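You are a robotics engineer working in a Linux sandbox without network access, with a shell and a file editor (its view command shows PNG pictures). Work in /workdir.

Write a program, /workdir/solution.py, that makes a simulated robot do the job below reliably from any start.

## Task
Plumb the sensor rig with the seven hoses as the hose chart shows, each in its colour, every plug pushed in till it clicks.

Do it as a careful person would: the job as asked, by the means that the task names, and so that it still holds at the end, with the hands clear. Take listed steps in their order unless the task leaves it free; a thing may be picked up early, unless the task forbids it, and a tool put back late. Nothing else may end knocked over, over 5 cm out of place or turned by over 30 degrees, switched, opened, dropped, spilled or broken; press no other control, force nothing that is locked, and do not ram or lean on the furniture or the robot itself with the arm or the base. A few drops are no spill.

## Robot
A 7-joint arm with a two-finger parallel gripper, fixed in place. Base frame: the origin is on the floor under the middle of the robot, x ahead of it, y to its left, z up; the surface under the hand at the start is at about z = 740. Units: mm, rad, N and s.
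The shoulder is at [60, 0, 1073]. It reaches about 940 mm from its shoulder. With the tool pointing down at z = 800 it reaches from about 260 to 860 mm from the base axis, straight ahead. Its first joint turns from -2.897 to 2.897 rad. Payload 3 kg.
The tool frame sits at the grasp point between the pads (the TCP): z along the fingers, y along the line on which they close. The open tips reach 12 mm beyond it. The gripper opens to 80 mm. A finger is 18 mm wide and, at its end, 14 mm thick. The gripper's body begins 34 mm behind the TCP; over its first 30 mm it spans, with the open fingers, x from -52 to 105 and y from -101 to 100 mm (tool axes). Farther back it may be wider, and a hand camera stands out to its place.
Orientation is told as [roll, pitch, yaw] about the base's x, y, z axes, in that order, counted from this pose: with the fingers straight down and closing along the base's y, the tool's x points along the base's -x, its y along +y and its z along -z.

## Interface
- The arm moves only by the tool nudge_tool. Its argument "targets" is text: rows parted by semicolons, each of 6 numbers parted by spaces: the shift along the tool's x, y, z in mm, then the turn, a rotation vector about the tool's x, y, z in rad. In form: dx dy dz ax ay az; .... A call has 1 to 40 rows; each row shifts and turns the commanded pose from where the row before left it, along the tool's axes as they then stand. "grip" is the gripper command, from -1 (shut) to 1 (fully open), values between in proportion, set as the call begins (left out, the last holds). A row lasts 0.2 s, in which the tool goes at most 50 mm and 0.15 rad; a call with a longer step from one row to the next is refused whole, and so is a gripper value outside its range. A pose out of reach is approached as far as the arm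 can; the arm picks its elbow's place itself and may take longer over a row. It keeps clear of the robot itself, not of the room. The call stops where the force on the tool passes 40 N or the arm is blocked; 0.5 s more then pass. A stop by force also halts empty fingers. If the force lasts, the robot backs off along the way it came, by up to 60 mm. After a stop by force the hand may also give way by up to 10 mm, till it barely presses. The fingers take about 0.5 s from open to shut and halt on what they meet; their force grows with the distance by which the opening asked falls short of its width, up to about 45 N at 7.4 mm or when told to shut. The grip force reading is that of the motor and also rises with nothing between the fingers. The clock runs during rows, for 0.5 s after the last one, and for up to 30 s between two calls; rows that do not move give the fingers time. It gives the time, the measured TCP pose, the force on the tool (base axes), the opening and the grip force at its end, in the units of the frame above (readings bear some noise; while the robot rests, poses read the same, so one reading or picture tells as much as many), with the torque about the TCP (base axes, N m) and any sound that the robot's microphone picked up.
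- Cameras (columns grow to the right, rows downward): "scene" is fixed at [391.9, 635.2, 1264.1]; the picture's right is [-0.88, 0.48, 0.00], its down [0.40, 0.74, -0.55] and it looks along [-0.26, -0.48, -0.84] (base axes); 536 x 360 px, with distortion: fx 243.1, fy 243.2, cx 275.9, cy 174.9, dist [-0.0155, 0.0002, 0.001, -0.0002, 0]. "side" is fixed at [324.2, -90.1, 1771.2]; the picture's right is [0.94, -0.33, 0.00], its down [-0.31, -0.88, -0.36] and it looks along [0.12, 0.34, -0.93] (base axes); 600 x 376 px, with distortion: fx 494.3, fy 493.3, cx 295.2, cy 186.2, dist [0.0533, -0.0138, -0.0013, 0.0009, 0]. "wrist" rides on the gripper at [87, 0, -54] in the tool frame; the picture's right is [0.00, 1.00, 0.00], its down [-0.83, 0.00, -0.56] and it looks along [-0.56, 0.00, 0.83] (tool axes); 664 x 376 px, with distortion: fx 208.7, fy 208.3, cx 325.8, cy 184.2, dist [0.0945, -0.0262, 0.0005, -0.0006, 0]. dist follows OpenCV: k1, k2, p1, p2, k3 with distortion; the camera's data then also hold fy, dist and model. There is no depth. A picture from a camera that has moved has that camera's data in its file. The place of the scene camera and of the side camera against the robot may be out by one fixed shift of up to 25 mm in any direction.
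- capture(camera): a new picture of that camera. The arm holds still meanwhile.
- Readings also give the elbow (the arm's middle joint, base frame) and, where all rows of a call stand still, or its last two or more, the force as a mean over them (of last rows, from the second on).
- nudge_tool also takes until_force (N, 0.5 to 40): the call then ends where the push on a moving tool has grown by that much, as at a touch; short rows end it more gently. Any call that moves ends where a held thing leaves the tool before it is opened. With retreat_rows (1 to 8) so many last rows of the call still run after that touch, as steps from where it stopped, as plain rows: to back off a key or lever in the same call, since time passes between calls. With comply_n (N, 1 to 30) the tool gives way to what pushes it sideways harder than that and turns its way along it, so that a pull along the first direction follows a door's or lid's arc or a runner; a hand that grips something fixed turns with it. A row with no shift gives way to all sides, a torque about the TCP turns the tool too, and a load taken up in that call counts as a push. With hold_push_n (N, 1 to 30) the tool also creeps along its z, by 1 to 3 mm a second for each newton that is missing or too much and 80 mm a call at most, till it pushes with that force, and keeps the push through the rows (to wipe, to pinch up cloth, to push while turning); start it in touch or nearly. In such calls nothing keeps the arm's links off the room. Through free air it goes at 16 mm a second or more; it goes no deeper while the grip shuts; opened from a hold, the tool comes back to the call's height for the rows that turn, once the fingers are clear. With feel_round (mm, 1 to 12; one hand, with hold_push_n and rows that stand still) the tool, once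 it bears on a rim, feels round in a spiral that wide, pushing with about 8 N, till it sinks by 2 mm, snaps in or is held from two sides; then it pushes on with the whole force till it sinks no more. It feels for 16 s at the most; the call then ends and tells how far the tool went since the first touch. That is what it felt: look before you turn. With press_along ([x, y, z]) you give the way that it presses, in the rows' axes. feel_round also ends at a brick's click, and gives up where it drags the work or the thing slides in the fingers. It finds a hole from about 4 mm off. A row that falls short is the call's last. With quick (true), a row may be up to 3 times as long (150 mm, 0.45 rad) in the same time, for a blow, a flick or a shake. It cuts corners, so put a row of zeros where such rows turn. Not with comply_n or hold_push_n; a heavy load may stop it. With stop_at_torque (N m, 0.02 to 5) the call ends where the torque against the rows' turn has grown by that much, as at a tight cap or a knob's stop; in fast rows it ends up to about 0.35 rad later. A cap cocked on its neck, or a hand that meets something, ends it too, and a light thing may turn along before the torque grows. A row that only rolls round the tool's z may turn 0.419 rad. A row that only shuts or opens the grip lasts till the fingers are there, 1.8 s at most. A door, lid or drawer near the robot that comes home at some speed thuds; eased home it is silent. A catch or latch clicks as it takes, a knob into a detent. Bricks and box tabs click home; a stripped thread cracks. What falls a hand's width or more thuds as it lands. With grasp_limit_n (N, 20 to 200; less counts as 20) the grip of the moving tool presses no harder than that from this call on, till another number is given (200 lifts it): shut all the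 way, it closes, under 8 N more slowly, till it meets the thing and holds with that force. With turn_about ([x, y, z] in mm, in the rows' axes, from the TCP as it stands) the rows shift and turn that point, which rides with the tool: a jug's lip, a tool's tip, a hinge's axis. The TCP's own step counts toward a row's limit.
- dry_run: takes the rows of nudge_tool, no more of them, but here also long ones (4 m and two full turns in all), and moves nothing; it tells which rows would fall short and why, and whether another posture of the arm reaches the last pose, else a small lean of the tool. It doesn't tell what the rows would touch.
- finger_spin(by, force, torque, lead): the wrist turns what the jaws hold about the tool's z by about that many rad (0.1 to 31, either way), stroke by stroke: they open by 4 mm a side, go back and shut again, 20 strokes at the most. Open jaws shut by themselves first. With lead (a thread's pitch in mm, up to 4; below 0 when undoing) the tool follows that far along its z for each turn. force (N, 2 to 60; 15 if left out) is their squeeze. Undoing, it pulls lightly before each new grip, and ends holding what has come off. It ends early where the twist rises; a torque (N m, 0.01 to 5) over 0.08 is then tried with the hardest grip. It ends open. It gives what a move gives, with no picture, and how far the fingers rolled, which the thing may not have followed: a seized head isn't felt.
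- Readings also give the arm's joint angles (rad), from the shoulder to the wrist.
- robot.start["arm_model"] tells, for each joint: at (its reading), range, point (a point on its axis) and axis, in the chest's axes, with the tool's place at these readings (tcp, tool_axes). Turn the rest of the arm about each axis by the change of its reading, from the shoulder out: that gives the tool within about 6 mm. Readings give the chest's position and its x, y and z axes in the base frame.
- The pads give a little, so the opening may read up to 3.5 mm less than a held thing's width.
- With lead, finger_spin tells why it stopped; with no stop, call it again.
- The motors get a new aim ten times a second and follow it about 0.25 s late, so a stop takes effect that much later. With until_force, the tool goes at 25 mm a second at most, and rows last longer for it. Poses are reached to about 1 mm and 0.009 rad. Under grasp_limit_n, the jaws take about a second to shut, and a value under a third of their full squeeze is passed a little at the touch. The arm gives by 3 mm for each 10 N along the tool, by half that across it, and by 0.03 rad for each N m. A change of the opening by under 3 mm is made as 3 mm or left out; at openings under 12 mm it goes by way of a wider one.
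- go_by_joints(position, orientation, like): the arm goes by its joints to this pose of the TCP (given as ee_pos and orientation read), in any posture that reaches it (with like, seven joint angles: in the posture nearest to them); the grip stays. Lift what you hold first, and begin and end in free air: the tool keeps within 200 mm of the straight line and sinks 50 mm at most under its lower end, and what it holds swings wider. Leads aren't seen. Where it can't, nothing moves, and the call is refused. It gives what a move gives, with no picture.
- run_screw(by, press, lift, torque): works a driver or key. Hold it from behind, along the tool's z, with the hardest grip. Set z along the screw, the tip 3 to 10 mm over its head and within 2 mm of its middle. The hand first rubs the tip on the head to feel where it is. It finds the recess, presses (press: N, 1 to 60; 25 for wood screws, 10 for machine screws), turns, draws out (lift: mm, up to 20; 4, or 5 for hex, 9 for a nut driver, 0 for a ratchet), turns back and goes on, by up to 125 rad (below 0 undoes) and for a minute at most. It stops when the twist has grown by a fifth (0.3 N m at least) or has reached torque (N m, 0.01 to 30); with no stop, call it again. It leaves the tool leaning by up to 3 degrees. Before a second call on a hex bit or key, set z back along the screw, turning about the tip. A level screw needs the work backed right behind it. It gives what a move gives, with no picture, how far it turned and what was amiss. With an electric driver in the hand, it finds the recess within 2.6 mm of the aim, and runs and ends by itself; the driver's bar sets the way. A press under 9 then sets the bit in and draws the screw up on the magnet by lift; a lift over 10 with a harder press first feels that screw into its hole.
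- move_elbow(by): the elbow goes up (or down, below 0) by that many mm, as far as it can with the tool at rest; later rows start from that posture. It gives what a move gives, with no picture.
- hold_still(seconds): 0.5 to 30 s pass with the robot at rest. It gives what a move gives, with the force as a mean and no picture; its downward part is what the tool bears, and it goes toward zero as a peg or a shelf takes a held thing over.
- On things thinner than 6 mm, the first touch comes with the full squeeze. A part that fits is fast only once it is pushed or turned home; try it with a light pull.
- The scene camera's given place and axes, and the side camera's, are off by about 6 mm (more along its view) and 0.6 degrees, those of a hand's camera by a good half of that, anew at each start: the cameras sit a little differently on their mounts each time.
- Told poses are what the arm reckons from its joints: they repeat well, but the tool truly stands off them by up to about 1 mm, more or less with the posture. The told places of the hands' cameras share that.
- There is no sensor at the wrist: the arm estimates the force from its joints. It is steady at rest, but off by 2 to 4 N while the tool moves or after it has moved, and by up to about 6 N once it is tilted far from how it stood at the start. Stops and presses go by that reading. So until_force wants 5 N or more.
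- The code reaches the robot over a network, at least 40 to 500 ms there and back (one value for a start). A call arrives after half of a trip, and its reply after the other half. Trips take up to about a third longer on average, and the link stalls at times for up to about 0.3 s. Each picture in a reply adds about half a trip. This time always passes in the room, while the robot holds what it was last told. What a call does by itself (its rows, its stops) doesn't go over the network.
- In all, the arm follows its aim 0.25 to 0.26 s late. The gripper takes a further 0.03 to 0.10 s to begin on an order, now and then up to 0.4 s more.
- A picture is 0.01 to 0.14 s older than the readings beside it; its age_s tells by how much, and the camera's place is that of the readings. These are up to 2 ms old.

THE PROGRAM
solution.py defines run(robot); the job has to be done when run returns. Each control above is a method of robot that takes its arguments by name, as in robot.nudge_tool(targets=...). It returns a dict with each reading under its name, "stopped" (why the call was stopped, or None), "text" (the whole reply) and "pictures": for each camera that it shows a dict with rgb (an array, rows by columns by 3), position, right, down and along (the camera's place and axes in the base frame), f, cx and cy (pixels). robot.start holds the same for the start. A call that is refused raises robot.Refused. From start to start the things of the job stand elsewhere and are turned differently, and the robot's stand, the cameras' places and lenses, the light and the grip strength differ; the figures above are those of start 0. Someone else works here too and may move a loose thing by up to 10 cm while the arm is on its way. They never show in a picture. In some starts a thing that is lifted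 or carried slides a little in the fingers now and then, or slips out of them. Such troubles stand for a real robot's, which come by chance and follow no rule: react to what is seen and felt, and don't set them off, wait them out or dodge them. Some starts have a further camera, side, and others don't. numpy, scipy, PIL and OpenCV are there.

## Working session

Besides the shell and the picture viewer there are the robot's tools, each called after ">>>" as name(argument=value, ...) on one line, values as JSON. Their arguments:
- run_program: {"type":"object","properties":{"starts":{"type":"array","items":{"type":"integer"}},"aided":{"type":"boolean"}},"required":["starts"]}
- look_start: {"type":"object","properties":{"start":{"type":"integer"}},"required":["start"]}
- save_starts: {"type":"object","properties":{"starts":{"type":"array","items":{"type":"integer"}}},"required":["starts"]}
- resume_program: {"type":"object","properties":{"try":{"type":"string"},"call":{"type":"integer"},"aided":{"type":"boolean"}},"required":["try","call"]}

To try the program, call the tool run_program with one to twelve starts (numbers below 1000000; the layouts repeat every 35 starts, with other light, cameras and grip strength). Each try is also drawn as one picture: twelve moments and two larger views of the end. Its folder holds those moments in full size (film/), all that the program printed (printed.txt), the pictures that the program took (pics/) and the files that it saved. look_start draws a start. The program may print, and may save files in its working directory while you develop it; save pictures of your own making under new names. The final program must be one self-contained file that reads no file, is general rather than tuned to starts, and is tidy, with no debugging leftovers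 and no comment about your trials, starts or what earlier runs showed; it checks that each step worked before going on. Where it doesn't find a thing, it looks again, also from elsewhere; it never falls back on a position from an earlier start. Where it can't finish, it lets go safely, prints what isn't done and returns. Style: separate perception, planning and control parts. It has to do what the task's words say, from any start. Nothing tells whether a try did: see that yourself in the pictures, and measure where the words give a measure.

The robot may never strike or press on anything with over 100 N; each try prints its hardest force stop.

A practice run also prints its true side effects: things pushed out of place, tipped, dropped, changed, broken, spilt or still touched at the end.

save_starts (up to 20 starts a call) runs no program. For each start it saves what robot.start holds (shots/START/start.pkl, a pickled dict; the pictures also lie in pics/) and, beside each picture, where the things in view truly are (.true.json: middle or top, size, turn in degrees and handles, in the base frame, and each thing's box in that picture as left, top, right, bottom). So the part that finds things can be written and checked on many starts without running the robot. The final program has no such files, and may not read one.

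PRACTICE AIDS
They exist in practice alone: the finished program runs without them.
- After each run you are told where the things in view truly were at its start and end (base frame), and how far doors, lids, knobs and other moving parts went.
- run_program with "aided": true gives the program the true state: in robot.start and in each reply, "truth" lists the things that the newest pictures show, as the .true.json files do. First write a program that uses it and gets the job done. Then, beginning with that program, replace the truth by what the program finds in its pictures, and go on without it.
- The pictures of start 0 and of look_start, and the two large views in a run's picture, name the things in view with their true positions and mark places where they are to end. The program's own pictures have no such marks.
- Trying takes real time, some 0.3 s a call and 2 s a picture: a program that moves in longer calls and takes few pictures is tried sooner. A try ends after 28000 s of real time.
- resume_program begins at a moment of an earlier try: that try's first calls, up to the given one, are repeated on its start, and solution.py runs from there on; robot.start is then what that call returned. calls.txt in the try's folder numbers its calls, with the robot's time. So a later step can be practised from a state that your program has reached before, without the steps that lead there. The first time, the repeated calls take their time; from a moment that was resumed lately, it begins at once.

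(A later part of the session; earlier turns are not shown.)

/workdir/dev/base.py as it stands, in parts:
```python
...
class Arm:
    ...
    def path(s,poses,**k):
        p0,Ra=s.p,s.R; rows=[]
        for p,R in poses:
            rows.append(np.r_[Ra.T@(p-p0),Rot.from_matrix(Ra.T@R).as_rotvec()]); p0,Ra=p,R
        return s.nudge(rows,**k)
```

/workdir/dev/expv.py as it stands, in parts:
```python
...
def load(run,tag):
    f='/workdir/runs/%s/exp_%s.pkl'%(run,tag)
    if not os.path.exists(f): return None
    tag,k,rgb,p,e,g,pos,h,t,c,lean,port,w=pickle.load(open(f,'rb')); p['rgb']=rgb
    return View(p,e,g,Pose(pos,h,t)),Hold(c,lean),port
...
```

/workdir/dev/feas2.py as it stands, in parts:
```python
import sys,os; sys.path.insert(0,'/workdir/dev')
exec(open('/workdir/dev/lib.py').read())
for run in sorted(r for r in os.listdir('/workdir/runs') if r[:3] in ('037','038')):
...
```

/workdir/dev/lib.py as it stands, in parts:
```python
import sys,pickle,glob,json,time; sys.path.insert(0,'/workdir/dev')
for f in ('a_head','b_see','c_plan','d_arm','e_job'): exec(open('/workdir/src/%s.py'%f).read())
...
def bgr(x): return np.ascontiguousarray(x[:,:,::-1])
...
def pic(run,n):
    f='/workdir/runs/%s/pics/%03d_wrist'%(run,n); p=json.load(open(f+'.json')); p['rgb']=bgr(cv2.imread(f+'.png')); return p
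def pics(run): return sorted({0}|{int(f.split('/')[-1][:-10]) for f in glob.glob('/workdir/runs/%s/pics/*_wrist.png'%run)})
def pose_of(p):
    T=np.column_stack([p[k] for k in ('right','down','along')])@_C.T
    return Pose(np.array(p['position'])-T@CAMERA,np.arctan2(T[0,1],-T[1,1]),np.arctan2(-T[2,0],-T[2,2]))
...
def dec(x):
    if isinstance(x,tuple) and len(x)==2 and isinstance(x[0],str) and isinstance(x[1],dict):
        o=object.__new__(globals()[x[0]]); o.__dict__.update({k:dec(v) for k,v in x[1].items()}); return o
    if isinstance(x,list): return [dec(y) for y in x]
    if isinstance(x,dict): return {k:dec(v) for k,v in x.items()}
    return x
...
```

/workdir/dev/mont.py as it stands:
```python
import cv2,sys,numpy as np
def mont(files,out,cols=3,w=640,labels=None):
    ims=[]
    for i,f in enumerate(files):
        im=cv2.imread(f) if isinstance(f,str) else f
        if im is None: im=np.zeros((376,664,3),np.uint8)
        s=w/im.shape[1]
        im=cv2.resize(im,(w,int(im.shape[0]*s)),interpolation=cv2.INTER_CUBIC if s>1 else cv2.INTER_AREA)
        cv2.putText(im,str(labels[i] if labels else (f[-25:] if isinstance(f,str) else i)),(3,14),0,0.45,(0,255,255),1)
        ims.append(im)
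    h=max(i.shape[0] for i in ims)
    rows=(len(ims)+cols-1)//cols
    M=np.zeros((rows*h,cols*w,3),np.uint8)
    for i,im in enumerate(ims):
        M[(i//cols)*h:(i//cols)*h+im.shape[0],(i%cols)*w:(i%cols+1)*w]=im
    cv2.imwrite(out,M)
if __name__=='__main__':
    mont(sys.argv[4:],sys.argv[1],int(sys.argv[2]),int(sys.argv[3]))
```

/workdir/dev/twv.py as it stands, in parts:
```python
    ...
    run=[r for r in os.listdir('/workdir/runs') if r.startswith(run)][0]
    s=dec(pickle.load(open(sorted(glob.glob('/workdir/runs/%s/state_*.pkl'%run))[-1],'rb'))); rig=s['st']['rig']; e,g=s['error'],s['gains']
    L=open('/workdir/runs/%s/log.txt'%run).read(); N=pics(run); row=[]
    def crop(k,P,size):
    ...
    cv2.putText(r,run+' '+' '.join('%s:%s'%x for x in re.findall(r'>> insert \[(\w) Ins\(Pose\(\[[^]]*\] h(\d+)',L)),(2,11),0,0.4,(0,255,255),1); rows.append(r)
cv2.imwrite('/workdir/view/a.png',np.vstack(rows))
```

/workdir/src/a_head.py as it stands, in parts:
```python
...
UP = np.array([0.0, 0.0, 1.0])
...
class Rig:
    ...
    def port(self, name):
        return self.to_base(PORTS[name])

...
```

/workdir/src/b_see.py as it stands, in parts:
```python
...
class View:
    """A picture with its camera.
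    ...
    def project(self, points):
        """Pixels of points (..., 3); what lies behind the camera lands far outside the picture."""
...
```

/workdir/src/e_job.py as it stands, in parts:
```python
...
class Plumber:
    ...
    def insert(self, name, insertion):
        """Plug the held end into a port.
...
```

>>> run_program(starts=[140015,280021,678204,157523,367527,350031,518772,420034,773862,805748,35007,486886], aided=true)

```text
start 140015: the program ran to its end; ended at 1346 s after 807 calls; force stops 0; side effects: none; picture: runs/045_start140015/film.png
truly, at the start (base frame, mm): red hose middle [583.0, 228.0, 751.0]; red hose plug middle [562.0, 136.0, 754.0], turned -2.0 degrees; red hose plug middle [600.0, 136.0, 754.0], turned 179.0 degrees; white hose middle [698.0, -444.0, 751.0]; white hose plug middle [682.0, -351.0, 754.0], turned 179.0 degrees; white hose plug middle [720.0, -352.0, 754.0], turned -2.0 degrees; white hose middle [608.0, -440.0, 751.0]; white hose plug middle [592.0, -347.0, 754.0], turned 179.0 degrees; white hose plug middle [630.0, -349.0, 754.0], turned -2.0 degrees; white hose middle [518.0, -437.0, 751.0]; white hose plug middle [502.0, -344.0, 754.0], turned 179.0 degrees; white hose plug middle [540.0, -345.0, 754.0], turned -2.0 degrees; yellow hose middle [511.0, 229.0, 751.0]; yellow hose plug middle [490.0, 138.0, 754.0], turned -180.0 degrees; yellow hose plug middle [528.0, 137.0, 754.0], turned 180.0 degrees; green hose middle [727.0, 224.0, 751.0]
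truly, at the end (base frame, mm): red hose middle [653.0, -115.0, 835.0]; red hose plug middle [664.0, -12.0, 806.0], turned 136.0 degrees; red hose plug middle [616.0, -219.0, 795.0], turned 94.0 degrees; white hose middle [740.0, -195.0, 825.0]; white hose plug middle [702.0, -198.0, 810.0], turned 124.0 degrees; white hose plug middle [715.0, -137.0, 810.0], turned 72.0 degrees; white hose middle [659.0, -148.0, 816.0]; white hose plug middle [692.0, -244.0, 810.0], turned 112.0 degrees; white hose plug middle [625.0, -43.0, 805.0], turned 56.0 degrees; white hose middle [744.0, -18.0, 876.0]; white hose plug middle [725.0, -90.0, 809.0], turned -94.0 degrees; white hose plug middle [739.0, -20.0, 820.0], turned -132.0 degrees; yellow hose middle [589.0, -91.0, 814.0]; yellow hose plug middle [571.0, -153.0, 795.0], turned -62.0 degrees; yellow hose plug middle [649.0, -86.0, 806.0], turned -154.0 degrees; green hose middle [574.0, -96.0, 839.0]
seated 1234ABCDEFGHPV

start 280021: the program ran to its end; ended at 1368 s after 767 calls; force stops 0; side effects: none; picture: runs/045_start280021/film.png
truly, at the start (base frame, mm): red hose middle [403.0, 168.0, 751.0]; red hose plug middle [387.0, 76.0, 754.0], turned 1.0 degrees; red hose plug middle [425.0, 77.0, 754.0], turned -178.0 degrees; white hose middle [557.0, -475.0, 751.0]; white hose plug middle [541.0, -383.0, 754.0], turned 179.0 degrees; white hose plug middle [579.0, -384.0, 754.0], turned -2.0 degrees; white hose middle [468.0, -472.0, 751.0]; white hose plug middle [451.0, -380.0, 754.0], turned 179.0 degrees; white hose plug middle [489.0, -381.0, 754.0], turned -2.0 degrees; white hose middle [378.0, -470.0, 751.0]; white hose plug middle [361.0, -377.0, 754.0], turned 179.0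 degrees; white hose plug middle [399.0, -378.0, 754.0], turned -2.0 degrees; yellow hose middle [331.0, 166.0, 751.0]; yellow hose plug middle [315.0, 74.0, 754.0], turned -177.0 degrees; yellow hose plug middle [353.0, 75.0, 754.0], turned -177.0 degrees; green hose middle [547.0, 172.0, 751.0]
truly, at the end (base frame, mm): red hose middle [506.0, -157.0, 831.0]; red hose plug middle [493.0, -54.0, 805.0], turned 148.0 degrees; red hose plug middle [495.0, -266.0, 796.0], turned 113.0 degrees; white hose middle [604.0, -209.0, 818.0]; white hose plug middle [572.0, -225.0, 810.0], turned 135.0 degrees; white hose plug middle [571.0, -163.0, 809.0], turned 81.0 degrees; white hose middle [516.0, -189.0, 814.0]; white hose plug middle [574.0, -273.0, 810.0], turned 144.0 degrees; white hose plug middle [462.0, -92.0, 805.0], turned 72.0 degrees; white hose middle [600.0, -52.0, 870.0]; white hose plug middle [570.0, -115.0, 809.0], turned -101.0 degrees; white hose plug middle [568.0, -44.0, 820.0], turned -138.0 degrees; yellow hose middle [441.0, -150.0, 815.0]; yellow hose plug middle [435.0, -212.0, 795.0], turned -65.0 degrees; yellow hose plug middle [495.0, -129.0, 807.0], turned -152.0 degrees; green hose middle [428.0, -156.0, 840.0]
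seated 1234ABCDEFGHPV

start 678204: the program ran to its end; ended at 1407 s after 820 calls; force stops 0; side effects: none; picture: runs/045_start678204/film.png
truly, at the start (base frame, mm): red hose middle [248.0, 480.0, 751.0]; red hose plug middle [313.0, 412.0, 754.0], turned 55.0 degrees; red hose plug middle [335.0, 443.0, 754.0], turned -124.0 degrees; white hose middle [805.0, 115.0, 751.0]; white hose plug middle [726.0, 166.0, 754.0], turned -134.0 degrees; white hose plug middle [753.0, 193.0, 754.0], turned 45.0 degrees; white hose middle [741.0, 51.0, 751.0]; white hose plug middle [662.0, 102.0, 754.0], turned -134.0 degrees; white hose plug middle [689.0, 129.0, 754.0], turned 45.0 degrees; white hose middle [678.0, -13.0, 751.0]; white hose plug middle [599.0, 38.0, 754.0], turned -134.0 degrees; white hose plug middle [626.0, 65.0, 754.0], turned 45.0 degrees; yellow hose middle [207.0, 420.0, 751.0]; yellow hose plug middle [273.0, 353.0, 754.0], turned -123.0 degrees; yellow hose plug middle [294.0, 384.0, 754.0], turned -123.0 degrees; green hose middle [330.0, 598.0, 751.0]
truly, at the end (base frame, mm): red hose middle [544.0, 267.0, 823.0]; red hose plug middle [461.0, 338.0, 807.0], turned 152.0 degrees; red hose plug middle [619.0, 196.0, 796.0], turned 177.0 degrees; white hose middle [663.0, 304.0, 860.0]; white hose plug middle [641.0, 281.0, 810.0], turned -172.0 degrees; white hose plug middle [595.0, 322.0, 809.0], turned 129.0 degrees; white hose middle [573.0, 277.0, 819.0]; white hose plug middle [677.0, 250.0, 809.0], turned 108.0 degrees; white hose plug middle [468.0, 289.0, 805.0], turned 135.0 degrees; white hose middle [535.0, 416.0, 875.0]; white hose plug middle [558.0, 352.0, 811.0], turned -33.0 degrees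; white hose plug middle [504.0, 399.0, 820.0], turned -98.0 degrees; yellow hose middle [573.0, 243.0, 832.0]; yellow hose plug middle [539.0, 189.0, 795.0], turned -12.0 degrees; yellow hose plug middle [518.0, 289.0, 806.0], turned 3.0 degrees; green hose middle [495.0, 223.0, 837.0]
seated 1234ABCDEFGHPV

start 157523: the program ran to its end; ended at 1459 s after 925 calls; force stops 0; side effects: none; picture: runs/045_start157523/film.png
truly, at the start (base frame, mm): red hose middle [268.0, 387.0, 751.0]; red hose plug middle [316.0, 306.0, 754.0], turned 42.0 degrees; red hose plug middle [344.0, 332.0, 754.0], turned -137.0 degrees; white hose middle [835.0, -12.0, 751.0]; white hose plug middle [754.0, 36.0, 754.0], turned -132.0 degrees; white hose plug middle [780.0, 64.0, 754.0], turned 47.0 degrees; white hose middle [774.0, -79.0, 751.0]; white hose plug middle [693.0, -31.0, 754.0], turned -132.0 degrees; white hose plug middle [719.0, -3.0, 754.0], turned 47.0 degrees; white hose middle [713.0, -145.0, 751.0]; white hose plug middle [633.0, -97.0, 754.0], turned -132.0 degrees; white hose plug middle [658.0, -69.0, 754.0], turned 47.0 degrees; yellow hose middle [215.0, 338.0, 751.0]; yellow hose plug middle [263.0, 258.0, 754.0], turned -136.0 degrees; yellow hose plug middle [291.0, 283.0, 754.0], turned -136.0 degrees; green hose middle [375.0, 484.0, 751.0]
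truly, at the end (base frame, mm): red hose middle [567.0, 167.0, 833.0]; red hose plug middle [493.0, 244.0, 805.0], turned -171.0 degrees; red hose plug middle [617.0, 71.0, 796.0], turned 146.0 degrees; white hose middle [677.0, 183.0, 827.0]; white hose plug middle [657.0, 149.0, 809.0], turned 168.0 degrees; white hose plug middle [620.0, 199.0, 810.0], turned 114.0 degrees; white hose middle [586.0, 150.0, 814.0]; white hose plug middle [686.0, 111.0, 809.0], turned 176.0 degrees; white hose plug middle [491.0, 194.0, 805.0], turned 103.0 degrees; white hose middle [549.0, 297.0, 877.0]; white hose plug middle [592.0, 237.0, 811.0], turned -41.0 degrees; white hose plug middle [549.0, 294.0, 820.0], turned -79.0 degrees; yellow hose middle [580.0, 130.0, 837.0]; yellow hose plug middle [537.0, 81.0, 796.0], turned -29.0 degrees; yellow hose plug middle [539.0, 184.0, 807.0], turned -26.0 degrees; green hose middle [502.0, 123.0, 838.0]
seated 1234ABCDEFGHPV

start 367527: the program ran to its end; ended at 1446 s after 800 calls; force stops 0; side effects: none; picture: runs/045_start367527/film.png
truly, at the start (base frame, mm): red hose middle [272.0, 407.0, 751.0]; red hose plug middle [327.0, 330.0, 754.0], turned 47.0 degrees; red hose plug middle [353.0, 359.0, 754.0], turned -132.0 degrees; white hose middle [830.0, -20.0, 751.0]; white hose plug middle [757.0, 39.0, 754.0], turned -140.0 degrees; white hose plug middle [787.0, 63.0, 754.0], turned 39.0 degrees; white hose middle [760.0, -77.0, 751.0]; white hose plug middle [687.0, -18.0, 754.0], turned -140.0 degrees; white hose plug middle [717.0, 6.0, 754.0], turned 39.0 degrees; white hose middle [691.0, -134.0, 751.0]; white hose plug middle [618.0, -75.0, 754.0], turned -140.0 degrees; white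 hose plug middle [647.0, -51.0, 754.0], turned 39.0 degrees; yellow hose middle [223.0, 353.0, 751.0]; yellow hose plug middle [279.0, 277.0, 754.0], turned -131.0 degrees; yellow hose plug middle [304.0, 305.0, 754.0], turned -131.0 degrees; green hose middle [369.0, 512.0, 751.0]
truly, at the end (base frame, mm): red hose middle [553.0, 168.0, 821.0]; red hose plug middle [481.0, 248.0, 805.0], turned 148.0 degrees; red hose plug middle [624.0, 91.0, 795.0], turned 171.0 degrees; white hose middle [670.0, 209.0, 822.0]; white hose plug middle [655.0, 173.0, 810.0], turned -171.0 degrees; white hose plug middle [612.0, 218.0, 809.0], turned 122.0 degrees; white hose middle [581.0, 164.0, 812.0]; white hose plug middle [688.0, 138.0, 809.0], turned -176.0 degrees; white hose plug middle [484.0, 198.0, 806.0], turned 102.0 degrees; white hose middle [552.0, 322.0, 873.0]; white hose plug middle [580.0, 254.0, 810.0], turned -35.0 degrees; white hose plug middle [530.0, 305.0, 820.0], turned -81.0 degrees; yellow hose middle [583.0, 142.0, 829.0]; yellow hose plug middle [544.0, 92.0, 795.0], turned -8.0 degrees; yellow hose plug middle [533.0, 193.0, 806.0], turned -5.0 degrees; green hose middle [506.0, 131.0, 838.0]
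seated 1234ABCDEFGHPV

start 350031: the program ran to its end; ended at 1294 s after 734 calls; force stops 0; side effects: none; picture: runs/045_start350031/film.png
truly, at the start (base frame, mm): red hose middle [205.0, 539.0, 751.0]; red hose plug middle [245.0, 454.0, 754.0], turned 37.0 degrees; red hose plug middle [275.0, 477.0, 754.0], turned -143.0 degrees; white hose middle [783.0, 124.0, 751.0]; white hose plug middle [707.0, 180.0, 754.0], turned -138.0 degrees; white hose plug middle [736.0, 206.0, 754.0], turned 41.0 degrees; white hose middle [715.0, 64.0, 751.0]; white hose plug middle [640.0, 121.0, 754.0], turned -138.0 degrees; white hose plug middle [668.0, 146.0, 754.0], turned 41.0 degrees; white hose middle [648.0, 5.0, 751.0]; white hose plug middle [572.0, 61.0, 754.0], turned -138.0 degrees; white hose plug middle [601.0, 87.0, 754.0], turned 41.0 degrees; yellow hose middle [147.0, 495.0, 751.0]; yellow hose plug middle [188.0, 410.0, 754.0], turned -141.0 degrees; yellow hose plug middle [218.0, 433.0, 754.0], turned -142.0 degrees; green hose middle [320.0, 625.0, 751.0]
truly, at the end (base frame, mm): red hose middle [465.0, 293.0, 838.0]; red hose plug middle [550.0, 216.0, 795.0], turned 60.0 degrees; red hose plug middle [436.0, 395.0, 806.0], turned -171.0 degrees; white hose middle [621.0, 320.0, 826.0]; white hose plug middle [595.0, 292.0, 811.0], turned -177.0 degrees; white hose plug middle [561.0, 343.0, 809.0], turned 112.0 degrees; white hose middle [526.0, 288.0, 813.0]; white hose plug middle [621.0, 252.0, 811.0], turned 174.0 degrees; white hose plug middle [431.0, 346.0, 805.0], turned 113.0 degrees; white hose middle [538.0, 431.0, 891.0]; white hose plug middle [495.0, 443.0, 820.0], turned -83.0 degrees; white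 hose plug middle [534.0, 383.0, 810.0], turned -131.0 degrees; yellow hose middle [507.0, 301.0, 824.0]; yellow hose plug middle [472.0, 231.0, 796.0], turned -26.0 degrees; yellow hose plug middle [478.0, 332.0, 805.0], turned -98.0 degrees; green hose middle [436.0, 275.0, 836.0]
seated 1234ABCDEFGHPV

start 518772: the program ran to its end; ended at 1355 s after 750 calls; force stops 0; side effects: none; picture: runs/045_start518772/film.png
truly, at the start (base frame, mm): red hose middle [266.0, 410.0, 751.0]; red hose plug middle [319.0, 333.0, 754.0], turned 46.0 degrees; red hose plug middle [345.0, 360.0, 754.0], turned -134.0 degrees; white hose middle [827.0, 50.0, 751.0]; white hose plug middle [745.0, 96.0, 754.0], turned -130.0 degrees; white hose plug middle [770.0, 124.0, 754.0], turned 49.0 degrees; white hose middle [768.0, -18.0, 751.0]; white hose plug middle [686.0, 28.0, 754.0], turned -130.0 degrees; white hose plug middle [711.0, 56.0, 754.0], turned 49.0 degrees; white hose middle [709.0, -86.0, 751.0]; white hose plug middle [627.0, -40.0, 754.0], turned -130.0 degrees; white hose plug middle [652.0, -12.0, 754.0], turned 49.0 degrees; yellow hose middle [216.0, 358.0, 751.0]; yellow hose plug middle [269.0, 281.0, 754.0], turned -132.0 degrees; yellow hose plug middle [295.0, 308.0, 754.0], turned -133.0 degrees; green hose middle [366.0, 514.0, 751.0]
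truly, at the end (base frame, mm): red hose middle [535.0, 197.0, 827.0]; red hose plug middle [457.0, 271.0, 805.0], turned 153.0 degrees; red hose plug middle [605.0, 119.0, 797.0], turned 160.0 degrees; white hose middle [645.0, 217.0, 828.0]; white hose plug middle [633.0, 202.0, 809.0], turned -178.0 degrees; white hose plug middle [589.0, 246.0, 810.0], turned 123.0 degrees; white hose middle [562.0, 194.0, 814.0]; white hose plug middle [667.0, 169.0, 810.0], turned 164.0 degrees; white hose plug middle [461.0, 222.0, 807.0], turned 114.0 degrees; white hose middle [529.0, 351.0, 867.0]; white hose plug middle [555.0, 281.0, 810.0], turned -31.0 degrees; white hose plug middle [504.0, 330.0, 820.0], turned -82.0 degrees; yellow hose middle [559.0, 167.0, 837.0]; yellow hose plug middle [524.0, 117.0, 795.0], turned -22.0 degrees; yellow hose plug middle [511.0, 218.0, 807.0], turned 3.0 degrees; green hose middle [482.0, 154.0, 838.0]
seated 1234ABCDEFGHPV

start 420034: the program ran to its end; ended at 2136 s after 1254 calls; force stops 0; side effects: none; picture: runs/045_start420034/film.png
truly, at the start (base frame, mm): red hose middle [282.0, 414.0, 751.0]; red hose plug middle [327.0, 331.0, 754.0], turned 40.0 degrees; red hose plug middle [356.0, 355.0, 754.0], turned -140.0 degrees; white hose middle [847.0, -1.0, 751.0]; white hose plug middle [771.0, 53.0, 754.0], turned -136.0 degrees; white hose plug middle [798.0, 79.0, 754.0], turned 43.0 degrees; white hose middle [781.0, -63.0, 751.0]; white hose plug middle [705.0, -8.0, 754.0], turned -136.0 degrees; white hose plug middle [733.0, 18.0, 754.0], turned 43.0 degrees; white hose middle [715.0, -124.0, 751.0]; white hose plug middle [639.0, -70.0, 754.0], turned -136.0 degrees; white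 hose plug middle [667.0, -44.0, 754.0], turned 43.0 degrees; yellow hose middle [227.0, 367.0, 751.0]; yellow hose plug middle [271.0, 285.0, 754.0], turned -138.0 degrees; yellow hose plug middle [301.0, 309.0, 754.0], turned -139.0 degrees; green hose middle [393.0, 506.0, 751.0]
truly, at the end (base frame, mm): red hose middle [587.0, 207.0, 824.0]; red hose plug middle [501.0, 249.0, 805.0], turned 172.0 degrees; red hose plug middle [680.0, 133.0, 796.0], turned 163.0 degrees; white hose middle [688.0, 258.0, 814.0]; white hose plug middle [688.0, 221.0, 810.0], turned -160.0 degrees; white hose plug middle [636.0, 253.0, 809.0], turned 142.0 degrees; white hose middle [626.0, 198.0, 867.0]; white hose plug middle [728.0, 195.0, 809.0], turned 178.0 degrees; white hose plug middle [517.0, 201.0, 806.0], turned 55.0 degrees; white hose middle [516.0, 290.0, 861.0]; white hose plug middle [535.0, 316.0, 820.0], turned -3.0 degrees; white hose plug middle [594.0, 278.0, 811.0], turned -132.0 degrees; yellow hose middle [618.0, 174.0, 849.0]; yellow hose plug middle [602.0, 113.0, 796.0], turned -49.0 degrees; yellow hose plug middle [566.0, 208.0, 805.0], turned -10.0 degrees; green hose middle [549.0, 137.0, 835.0]
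white hose H-V: the plug cannot be reached
white hose H-V: the plug cannot be reached
white hose H-V: the plug cannot be reached
white hose H-V: the plug in port H did not come out
white hose H-V: the plug cannot be reached
white hose H-V: the plug cannot be reached
white hose H-V: the plug in port H did not come out
white hose H-V: the plug cannot be reached
white hose H-V: the plug cannot be reached
white hose H-V: the grasp missed the barrel
white hose H-V: the grasp missed the barrel
white hose H-V: the grasp missed the barrel
white hose H-V: the plug in port H did not come out
white hose H-V: the grasp missed the barrel
white hose H-V: the grasp missed the barrel
white hose H-V: the plug in port H did not come out
seated 1234ABCDEFGHPV

start 773862: the program ran to its end; ended at 1383 s after 818 calls; force stops 0; side effects: none; picture: runs/045_start773862/film.png
truly, at the start (base frame, mm): red hose middle [337.0, 414.0, 751.0]; red hose plug middle [384.0, 332.0, 754.0], turned 42.0 degrees; red hose plug middle [412.0, 358.0, 754.0], turned -138.0 degrees; white hose middle [881.0, 38.0, 751.0]; white hose plug middle [800.0, 85.0, 754.0], turned -131.0 degrees; white hose plug middle [825.0, 113.0, 754.0], turned 48.0 degrees; white hose middle [822.0, -29.0, 751.0]; white hose plug middle [740.0, 18.0, 754.0], turned -131.0 degrees; white hose plug middle [765.0, 46.0, 754.0], turned 48.0 degrees; white hose middle [762.0, -96.0, 751.0]; white hose plug middle [680.0, -49.0, 754.0], turned -131.0 degrees; white hose plug middle [706.0, -21.0, 754.0], turned 48.0 degrees; yellow hose middle [283.0, 365.0, 751.0]; yellow hose plug middle [331.0, 284.0, 754.0], turned -136.0 degrees; yellow hose plug middle [359.0, 310.0, 754.0], turned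 -137.0 degrees; green hose middle [444.0, 510.0, 751.0]
truly, at the end (base frame, mm): red hose middle [589.0, 197.0, 840.0]; red hose plug middle [519.0, 271.0, 807.0], turned 131.0 degrees; red hose plug middle [680.0, 131.0, 795.0], turned 174.0 degrees; white hose middle [544.0, 311.0, 861.0]; white hose plug middle [562.0, 333.0, 820.0], turned 0.0 degrees; white hose plug middle [617.0, 288.0, 810.0], turned -166.0 degrees; white hose middle [713.0, 230.0, 825.0]; white hose plug middle [701.0, 217.0, 809.0], turned -175.0 degrees; white hose plug middle [653.0, 256.0, 810.0], turned 138.0 degrees; white hose middle [628.0, 201.0, 822.0]; white hose plug middle [737.0, 186.0, 810.0], turned 107.0 degrees; white hose plug middle [528.0, 222.0, 805.0], turned 116.0 degrees; yellow hose middle [553.0, 145.0, 838.0]; yellow hose plug middle [600.0, 123.0, 795.0], turned -70.0 degrees; yellow hose plug middle [578.0, 223.0, 807.0], turned -6.0 degrees; green hose middle [558.0, 156.0, 843.0]
seated 1234ABCDEFGHPV

start 805748: the program ran to its end; ended at 1246 s after 761 calls; force stops 1, the hardest at 40 N; side effects: none; picture: runs/045_start805748/film.png
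truly, at the start (base frame, mm): red hose middle [288.0, 398.0, 751.0]; red hose plug middle [333.0, 316.0, 754.0], turned 40.0 degrees; red hose plug middle [362.0, 340.0, 754.0], turned -139.0 degrees; white hose middle [838.0, 12.0, 751.0]; white hose plug middle [761.0, 67.0, 754.0], turned -136.0 degrees; white hose plug middle [789.0, 93.0, 754.0], turned 43.0 degrees; white hose middle [772.0, -49.0, 751.0]; white hose plug middle [695.0, 5.0, 754.0], turned -136.0 degrees; white hose plug middle [723.0, 31.0, 754.0], turned 43.0 degrees; white hose middle [706.0, -110.0, 751.0]; white hose plug middle [629.0, -56.0, 754.0], turned -136.0 degrees; white hose plug middle [657.0, -30.0, 754.0], turned 43.0 degrees; yellow hose middle [233.0, 351.0, 751.0]; yellow hose plug middle [278.0, 269.0, 754.0], turned -138.0 degrees; yellow hose plug middle [307.0, 294.0, 754.0], turned -138.0 degrees; green hose middle [398.0, 491.0, 751.0]
truly, at the end (base frame, mm): red hose middle [596.0, 198.0, 822.0]; red hose plug middle [518.0, 271.0, 806.0], turned 145.0 degrees; red hose plug middle [670.0, 122.0, 796.0], turned 170.0 degrees; white hose middle [719.0, 234.0, 826.0]; white hose plug middle [696.0, 206.0, 810.0], turned -164.0 degrees; white hose plug middle [651.0, 249.0, 810.0], turned 124.0 degrees; white hose middle [629.0, 208.0, 817.0]; white hose plug middle [730.0, 173.0, 809.0], turned 98.0 degrees; white hose plug middle [523.0, 222.0, 805.0], turned 135.0 degrees; white hose middle [571.0, 337.0, 877.0]; white hose plug middle [616.0, 282.0, 809.0], turned -30.0 degrees; white hose plug middle [564.0, 330.0, 820.0], turned -70.0 degrees; yellow hose middle [624.0, 173.0, 829.0]; yellow hose plug middle [589.0, 119.0, 796.0], turned -19.0 degrees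; yellow hose plug middle [573.0, 219.0, 807.0], turned -30.0 degrees; green hose middle [542.0, 151.0, 839.0]
seated 1234ABCDEFGHPV

start 35007: the program ran to its end; ended at 1421 s after 802 calls; force stops 0; side effects: none; picture: runs/045_start35007/film.png
truly, at the start (base frame, mm): red hose middle [260.0, 433.0, 751.0]; red hose plug middle [296.0, 346.0, 754.0], turned 34.0 degrees; red hose plug middle [327.0, 368.0, 754.0], turned -146.0 degrees; white hose middle [807.0, 20.0, 751.0]; white hose plug middle [731.0, 76.0, 754.0], turned -138.0 degrees; white hose plug middle [760.0, 101.0, 754.0], turned 41.0 degrees; white hose middle [739.0, -40.0, 751.0]; white hose plug middle [664.0, 16.0, 754.0], turned -138.0 degrees; white hose plug middle [693.0, 42.0, 754.0], turned 41.0 degrees; white hose middle [672.0, -99.0, 751.0]; white hose plug middle [597.0, -43.0, 754.0], turned -138.0 degrees; white hose plug middle [625.0, -18.0, 754.0], turned 41.0 degrees; yellow hose middle [200.0, 392.0, 751.0]; yellow hose plug middle [236.0, 306.0, 754.0], turned -144.0 degrees; yellow hose plug middle [267.0, 327.0, 754.0], turned -144.0 degrees; green hose middle [379.0, 513.0, 751.0]
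truly, at the end (base frame, mm): red hose middle [517.0, 179.0, 831.0]; red hose plug middle [456.0, 269.0, 805.0], turned 144.0 degrees; red hose plug middle [593.0, 106.0, 795.0], turned 176.0 degrees; white hose middle [647.0, 217.0, 823.0]; white hose plug middle [627.0, 188.0, 809.0], turned 176.0 degrees; white hose plug middle [586.0, 234.0, 810.0], turned 122.0 degrees; white hose middle [560.0, 177.0, 813.0]; white hose plug middle [659.0, 152.0, 810.0], turned -177.0 degrees; white hose plug middle [457.0, 219.0, 806.0], turned 103.0 degrees; white hose middle [541.0, 342.0, 862.0]; white hose plug middle [555.0, 271.0, 811.0], turned -62.0 degrees; white hose plug middle [507.0, 324.0, 819.0], turned -90.0 degrees; yellow hose middle [475.0, 161.0, 818.0]; yellow hose plug middle [513.0, 110.0, 795.0], turned -24.0 degrees; yellow hose plug middle [506.0, 212.0, 806.0], turned -128.0 degrees; green hose middle [471.0, 148.0, 840.0]
seated 1234ABCDEFGHPV

start 486886: the program ran to its end; ended at 1393 s after 835 calls; force stops 0; side effects: none; picture: runs/045_start486886/film.png
truly, at the start (base frame, mm): red hose middle [419.0, 182.0, 751.0]; red hose plug middle [387.0, 94.0, 754.0], turned -9.0 degrees; red hose plug middle [425.0, 89.0, 754.0], turned 172.0 degrees; white hose middle [522.0, -503.0, 751.0]; white hose plug middle [507.0, -410.0, 754.0], turned 178.0 degrees; white hose plug middle [545.0, -412.0, 754.0], turned -3.0 degrees; white hose middle [432.0, -499.0, 751.0]; white hose plug middle [417.0, -406.0, 754.0], turned 178.0 degrees; white hose plug middle [455.0, -408.0, 754.0], turned -3.0 degrees; white hose middle [342.0, -495.0, 751.0]; white hose plug middle [327.0, -402.0, 754.0], turned 178.0 degrees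; white hose plug middle [365.0, -404.0, 754.0], turned -3.0 degrees; yellow hose middle [347.0, 192.0, 751.0]; yellow hose plug middle [316.0, 104.0, 754.0], turned 174.0 degrees; yellow hose plug middle [354.0, 99.0, 754.0], turned 173.0 degrees; green hose middle [562.0, 162.0, 751.0]
truly, at the end (base frame, mm): red hose middle [497.0, -186.0, 819.0]; red hose plug middle [486.0, -80.0, 806.0], turned 106.0 degrees; red hose plug middle [509.0, -291.0, 796.0], turned 126.0 degrees; white hose middle [617.0, -222.0, 823.0]; white hose plug middle [583.0, -243.0, 809.0], turned 138.0 degrees; white hose plug middle [574.0, -181.0, 809.0], turned 81.0 degrees; white hose middle [520.0, -208.0, 809.0]; white hose plug middle [588.0, -290.0, 810.0], turned 141.0 degrees; white hose plug middle [459.0, -121.0, 807.0], turned 51.0 degrees; white hose middle [531.0, -66.0, 865.0]; white hose plug middle [560.0, -63.0, 820.0], turned -49.0 degrees; white hose plug middle [569.0, -133.0, 810.0], turned 176.0 degrees; yellow hose middle [505.0, -219.0, 820.0]; yellow hose plug middle [445.0, -243.0, 795.0], turned -56.0 degrees; yellow hose plug middle [496.0, -155.0, 806.0], turned -54.0 degrees; green hose middle [429.0, -186.0, 841.0]
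yellow hose 2-C: a pose was out of reach
seated 1234ABCDEFGHPV
```

```bash
cd /workdir; cat > dev/gap2.py <<'EOF'
import sys,os,re; sys.path.insert(0,'/workdir/dev')
exec(open('/workdir/dev/lib.py').read())
cols=[]; W=124
for run in sorted(r for r in os.listdir('/workdir/runs') if r[:3] in sys.argv[1].split(',')):
    s=dec(pickle.load(open(sorted(glob.glob('/workdir/runs/%s/state_*.pkl'%run))[-1],'rb'))); rig=s['st']['rig']; e,g=s['error'],s['gains']
    L=open('/workdir/runs/%s/log.txt'%run).read(); N=pics(run); G=dict(re.findall(r'gap (\w) pic (\d+)',L)); col=[]
    for name in 'C2BD':
        if name not in G: col.append(np.zeros((W,W,3),np.uint8)); continue
        v=View(pic(run,N[int(G[name])]),e,g); c=v.project(rig.port(name)[None]+UP*14)[0]; S=0.85
        im=cv2.warpAffine(bgr(v.rgb),np.array([[S,0,W/2-c[0]*S],[0,S,W/2-c[1]*S]]),(W,W),flags=cv2.INTER_CUBIC); im=(255*(im/255.)**0.65).astype(np.uint8)
        cv2.putText(im,'%s %s'%(run[9:],name),(2,11),0,0.42,(0,255,255),1); col.append(im)
    cols.append(np.vstack(col))
cv2.imwrite('/workdir/view/a.png',np.hstack(cols))
EOF
python3 dev/gap2.py 045; for r in runs/045_*; do echo -n "$(basename $r | cut -c10-) "; grep -E '>> insert' $r/log.txt | sed -E 's/.*insert \[([0-9A-Z]) Ins\(Pose\(\[[^]]*\] h([0-9]+) t([0-9]+).*/\1:\2/' | tr '\n' ' '; echo; done
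```

```text
140015 G:142 F:142 H:122 V:122 A:132 4:192 C:122 2:12 1:322 B:252 3:242 D:272 P:232 E:222 
157523 G:143 F:133 H:133 V:123 A:133 4:193 C:113 2:103 1:323 B:253 3:283 D:273 P:233 E:223 
280021 G:139 F:139 H:139 V:129 A:129 4:189 C:119 2:359 1:319 B:259 3:279 D:269 P:229 E:199 
350031 G:136 F:136 H:136 V:136 A:126 4:186 C:126 2:16 1:326 B:256 3:266 D:266 P:236 E:206 
35007 G:139 F:139 H:139 V:119 A:129 4:189 C:119 2:359 1:279 B:259 3:279 D:269 P:229 E:199 
367527 G:137 F:137 H:137 V:117 A:127 4:187 C:117 2:107 1:277 B:257 3:287 D:267 P:227 E:227 
420034 G:132 F:142 H:132 A:82 4:192 C:62 2:82 1:282 B:252 3:272 D:272 P:302 E:222 V:122 
486886 G:133 F:133 H:133 V:123 A:83 4:193 C:123 2:103 1:273 B:253 3:283 D:273 P:303 E:223 
518772 G:145 F:135 H:125 V:125 A:125 4:185 C:115 2:105 1:275 B:255 3:285 D:275 P:235 E:225 
678204 G:141 F:141 H:71 V:121 A:131 4:191 C:121 2:101 1:271 B:251 3:281 D:271 P:221 E:221 
773862 G:140 F:140 H:60 V:120 A:80 4:190 C:70 2:90 1:270 B:250 3:280 D:270 P:300 E:200 
805748 G:133 F:133 H:63 V:123 A:83 4:183 C:113 2:93 1:273 B:253 3:283 D:273 P:233 E:223 
```

View /workdir/view/a.png

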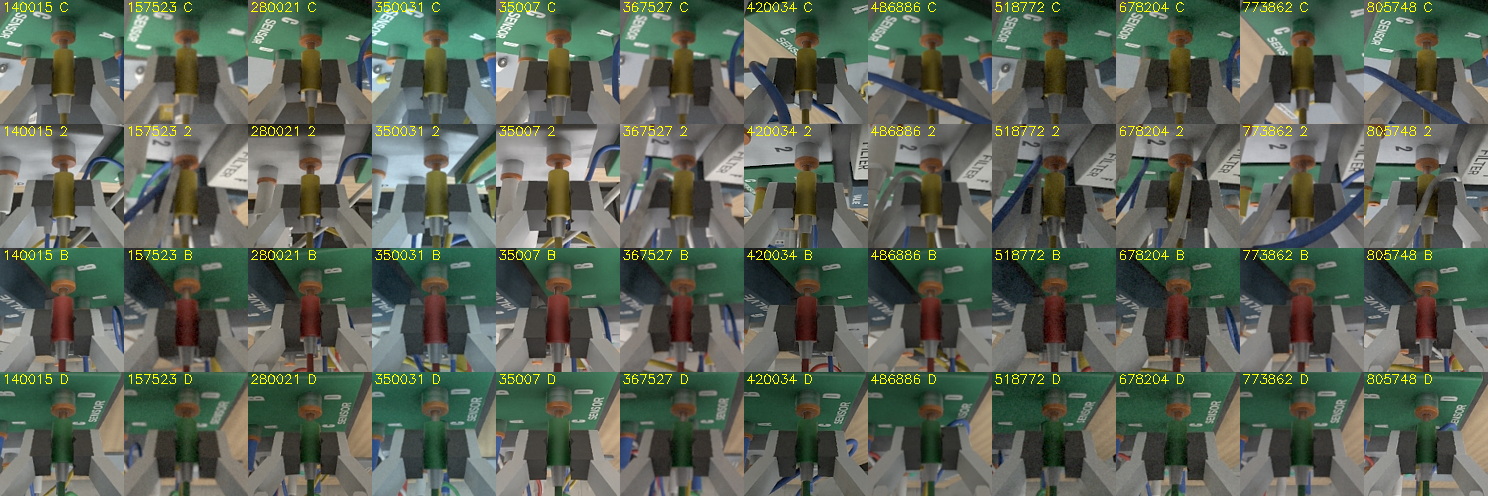

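```bash
cd /workdir && cat > dev/gap3.py <<'EOF'
import sys,os,re; sys.path.insert(0,'/workdir/dev')
exec(open('/workdir/dev/lib.py').read())
T=[]; W=250; name=sys.argv[2]
for run in sorted(r for r in os.listdir('/workdir/runs') if r[:3] in sys.argv[1].split(',')):
    s=dec(pickle.load(open(sorted(glob.glob('/workdir/runs/%s/state_*.pkl'%run))[-1],'rb'))); rig=s['st']['rig']; e,g=s['error'],s['gains']
    L=open('/workdir/runs/%s/log.txt'%run).read(); N=pics(run); G=dict(re.findall(r'gap (\w) pic (\d+)',L))
    if name not in G: continue
    v=View(pic(run,N[int(G[name])]),e,g); c=v.project(rig.port(name)[None]+UP*14)[0]; S=1.7
    im=cv2.warpAffine(bgr(v.rgb),np.array([[S,0,W/2-c[0]*S],[0,S,W/2-c[1]*S]]),(W,W),flags=cv2.INTER_CUBIC); im=(255*(im/255.)**0.65).astype(np.uint8)
    cv2.putText(im,'%s %s h%d'%(run[9:],name,np.degrees(pose_of(v.picture).heading-rig.yaw)%360),(2,11),0,0.42,(0,255,255),1); T.append(im)
while len(T)%6: T.append(T[0]*0)
cv2.imwrite('/workdir/view/a.png',np.vstack([np.hstack(T[i:i+6]) for i in range(0,len(T),6)]))
EOF
python3 dev/gap3.py 045 2; grep -vE 'pic [0-9]+$|elbow|unfold' runs/045_start420034/log.txt | sed -n '/>> insert \[F/,/>> plug_next \[blue/p' | cut -c1-170 | head -90
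```

```text
 197.8 >> insert [F Ins(Pose([121 -84  82] h142 t20))] call 102 q [ 0.4  0.2  0.   2.1 -0.1  0.5  0.1] skew 0.03
 211.1    turn_upright None  Hold([-5.8 -0.2 11.9] 72) ball [-10.5   0.2   5.9] true [-10.1   0.3  24.1] hand [-5.4 -0.3 13. ] tilt 3 F [-0.6 -0.2 -0.8] 
 220.6    find_hole None 0.8 2.5  ball [-0.1  0.5 -0.7] true [ 0.6  0.7 17.1] hand [-5.1 -0.3 13.4] tilt 2 F [-0.5 -0.6  0. ] 
 228.9    push True   ball [-1.   0.5 -7.7] true [-0.3  1.  10.1] hand [-4.5 -0.7 13.2] tilt 1 F [-5.1  0.4  3.6] 8@27 13@26 19@25 18@23 18@22 4@21
 228.9 seat  -> None
 237.7 >> plug_next [white] call 126 q [ 0.4  0.2  0.   2.2 -0.1  0.4  0.1] skew 0.03
 249.8 loose_plugs  -> [Plug([ -80 -273   14] h74 r0) Plug([ -43 -283   14] h74 r0) Plug([-130 -259   14] h76 r0) Plug([-167 -249   14] h74 r0)]
 269.4 held slide -1.9 y -0.3 score 0.46 pic 31 hand [ 0.1 -0.8  9.7] lean 30
 269.4 pick  -> Plug([ -80 -273   15] h75 r0)
 269.4 >> lay_out [Ins(Pose([ 122 -201   76] h132 t20)) Plug([ -26 -359   14] h233 r0)] call 146 q [ 0.   1.  -0.1  1.3  0.5  1.3  0.5] skew 0.12
 296.1 >> insert [H Ins(Pose([ 122 -201   76] h132 t20))] call 151 q [ 0.4  0.6 -0.1  1.8 -0.   0.4  0.1] skew 0.07
 308.7    turn_upright None  Hold([-6.  -0.8 12. ] 71) ball [-9.4 -0.2  6.6] true [-9.9 -0.2 23.1] hand [-5.7 -0.8 15. ] tilt 3 F [ 0.8 -0.6  0.2] 
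 322.9    find_hole None -0.1 0.6 1.7  ball [0.2 1.4 1. ] true [ 0.5  1.  18.1] hand [-5.2 -0.4 14.1] tilt 1 F [-0.3 -0.6  0.6] 
 332.5    push False   ball [-0.6  1.4 -2.4] true [-0.5  1.2 15.1] hand [-5.4 -0.6 13.8] tilt 1 F [-5.8 -0.6  7.2] 8@29 12@28 16@27 20@26 22@27 23@26 7@26
 336.7    regrip None   ball [ 0.2  0.7 -4.8] true [-0.5  1.2 15.1] hand [-2.6 -0.4 11.2] tilt 2 F [0.3 0.1 0.8] 
 347.7    push True   ball [-0.2  0.3 -9.5] true [-0.5  1.2 10.1] hand [-2.4 -0.9 11.4] tilt 2 F [-7.3 -2.9  5.7] 11@25 17@25 21@25 27@24 28@24 28@24 24@20 6@20
 347.7 seat  -> None
 356.4 >> plug_next [white] call 190 q [ 0.4  0.4 -0.1  1.9 -0.   0.5  0.1] skew 0.06
 364.8 loose_plugs  -> [Plug([  75 -361   14] h215 r-0) Plug([-130 -258   14] h74 r0)]
 364.8 pick TROUBLE the plug cannot be reached Pose([  -4 -320  204] h121 t-12)
 364.8 plug_next TROUBLE the plug cannot be reached Pose([  -4 -320  204] h121 t-12)
 382.4 >> plug_next [white] call 211 q [ 0.1  0.6  0.2  1.4 -0.1  1.4  0. ] skew 0.15
 393.1 loose_plugs  -> [Plug([  75 -361   14] h213 r-0) Plug([-130 -258   14] h74 r0)]
 393.1 pick TROUBLE the plug cannot be reached Pose([  -3 -320  203] h121 t-12)
 393.1 plug_next TROUBLE the plug cannot be reached Pose([  -3 -320  203] h121 t-12)
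 410.7 >> plug_next [white] call 232 q [ 0.1  0.6  0.2  1.4 -0.1  1.3  0. ] skew 0.15
 422.6 loose_plugs  -> [Plug([  75 -361   14] h213 r-0) Plug([-131 -258   14] h75 r0)]
 422.6 pick TROUBLE the plug cannot be reached Pose([  -4 -321  204] h121 t-12)
 422.6 plug_next TROUBLE the plug cannot be reached Pose([  -4 -321  204] h121 t-12)
 462.5    draw_out False   ball [-0.7  1.1 -6.5] true [-0.3  2.2 12.1] hand [-1.4 -1.1 12.1] tilt 2 F [-0.8  0.7 -9.1] 
 478.8    push False   ball [ -0.4   1.  -10.2] true [-0.3  2.2 10.1] hand [-2.5 -1.1 10.7] tilt 0 F [-8.3  0.6  9.2] 5@23 11@23 18@23 22@23 25@22 26@21 30@21 28@21 30@20
 478.8 unplug TROUBLE the plug in port H did not come out Pose([ 103 -181   78] h131 t21)
 499.4 >> plug_next [white] call 291 q [ 0.2  0.6  0.1  1.4 -0.1  1.3  0. ] skew 0.08
 511.2 loose_plugs  -> [Plug([  75 -361   14] h217 r-0) Plug([-131 -259   14] h75 r0)]
 511.2 pick TROUBLE the plug cannot be reached Pose([  -4 -321  202] h121 t-12)
 511.2 plug_next TROUBLE the plug cannot be reached Pose([  -4 -321  202] h121 t-12)
 529.3 >> plug_next [white] call 312 q [ 0.1  0.6  0.2  1.4 -0.1  1.4  0. ] skew 0.15
 540.6 loose_plugs  -> [Plug([  74 -360   14] h214 r-0) Plug([-131 -258   14] h75 r0)]
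 540.6 pick TROUBLE the plug cannot be reached Pose([  -2 -320  204] h121 t-12)
 540.6 plug_next TROUBLE the plug cannot be reached Pose([  -2 -320  204] h121 t-12)
 581.0    draw_out False   ball [ 0.2  1.1 -6.5] true [-0.3  2.2 12.1] hand [-2.2 -1.1 12.4] tilt 0 F [-0.5  0.4 -7.3] 
 597.3    push False   ball [ -0.3   1.3 -10.5] true [-0.3  2.2 10.1] hand [-2.6 -0.9 10.4] tilt 0 F [-10.   -0.4   8.1] 5@23 12@23 18@23 20@22 24@21 27@21 28@21 29@20 28
 597.3 unplug TROUBLE the plug in port H did not come out Pose([ 103 -181   78] h132 t21)
 618.3 >> plug_next [white] call 371 q [ 0.2  0.6  0.1  1.4 -0.1  1.4  0. ] skew 0.08
 628.7 loose_plugs  -> [Plug([  76 -360   14] h214 r-0) Plug([-130 -258   14] h74 r0)]
 628.7 pick TROUBLE the plug cannot be reached Pose([  -3 -321  204] h121 t-12)
 628.7 plug_next TROUBLE the plug cannot be reached Pose([  -3 -321  204] h121 t-12)
 646.2 >> plug_next [white] call 392 q [ 0.1  0.6  0.2  1.4 -0.1  1.4  0. ] skew 0.15
 658.1 loose_plugs  -> [Plug([  75 -360   14] h215 r-0) Plug([-130 -258   14] h74 r0)]
 658.1 pick TROUBLE the plug cannot be reached Pose([  -3 -321  203] h121 t-12)
 658.1 plug_next TROUBLE the plug cannot be reached Pose([  -3 -321  203] h121 t-12)
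 663.3 >> plug_next [blue] call 402 q [ 0.1  0.9 -0.1  1.   0.1  1.5  0. ] skew 0.05
```

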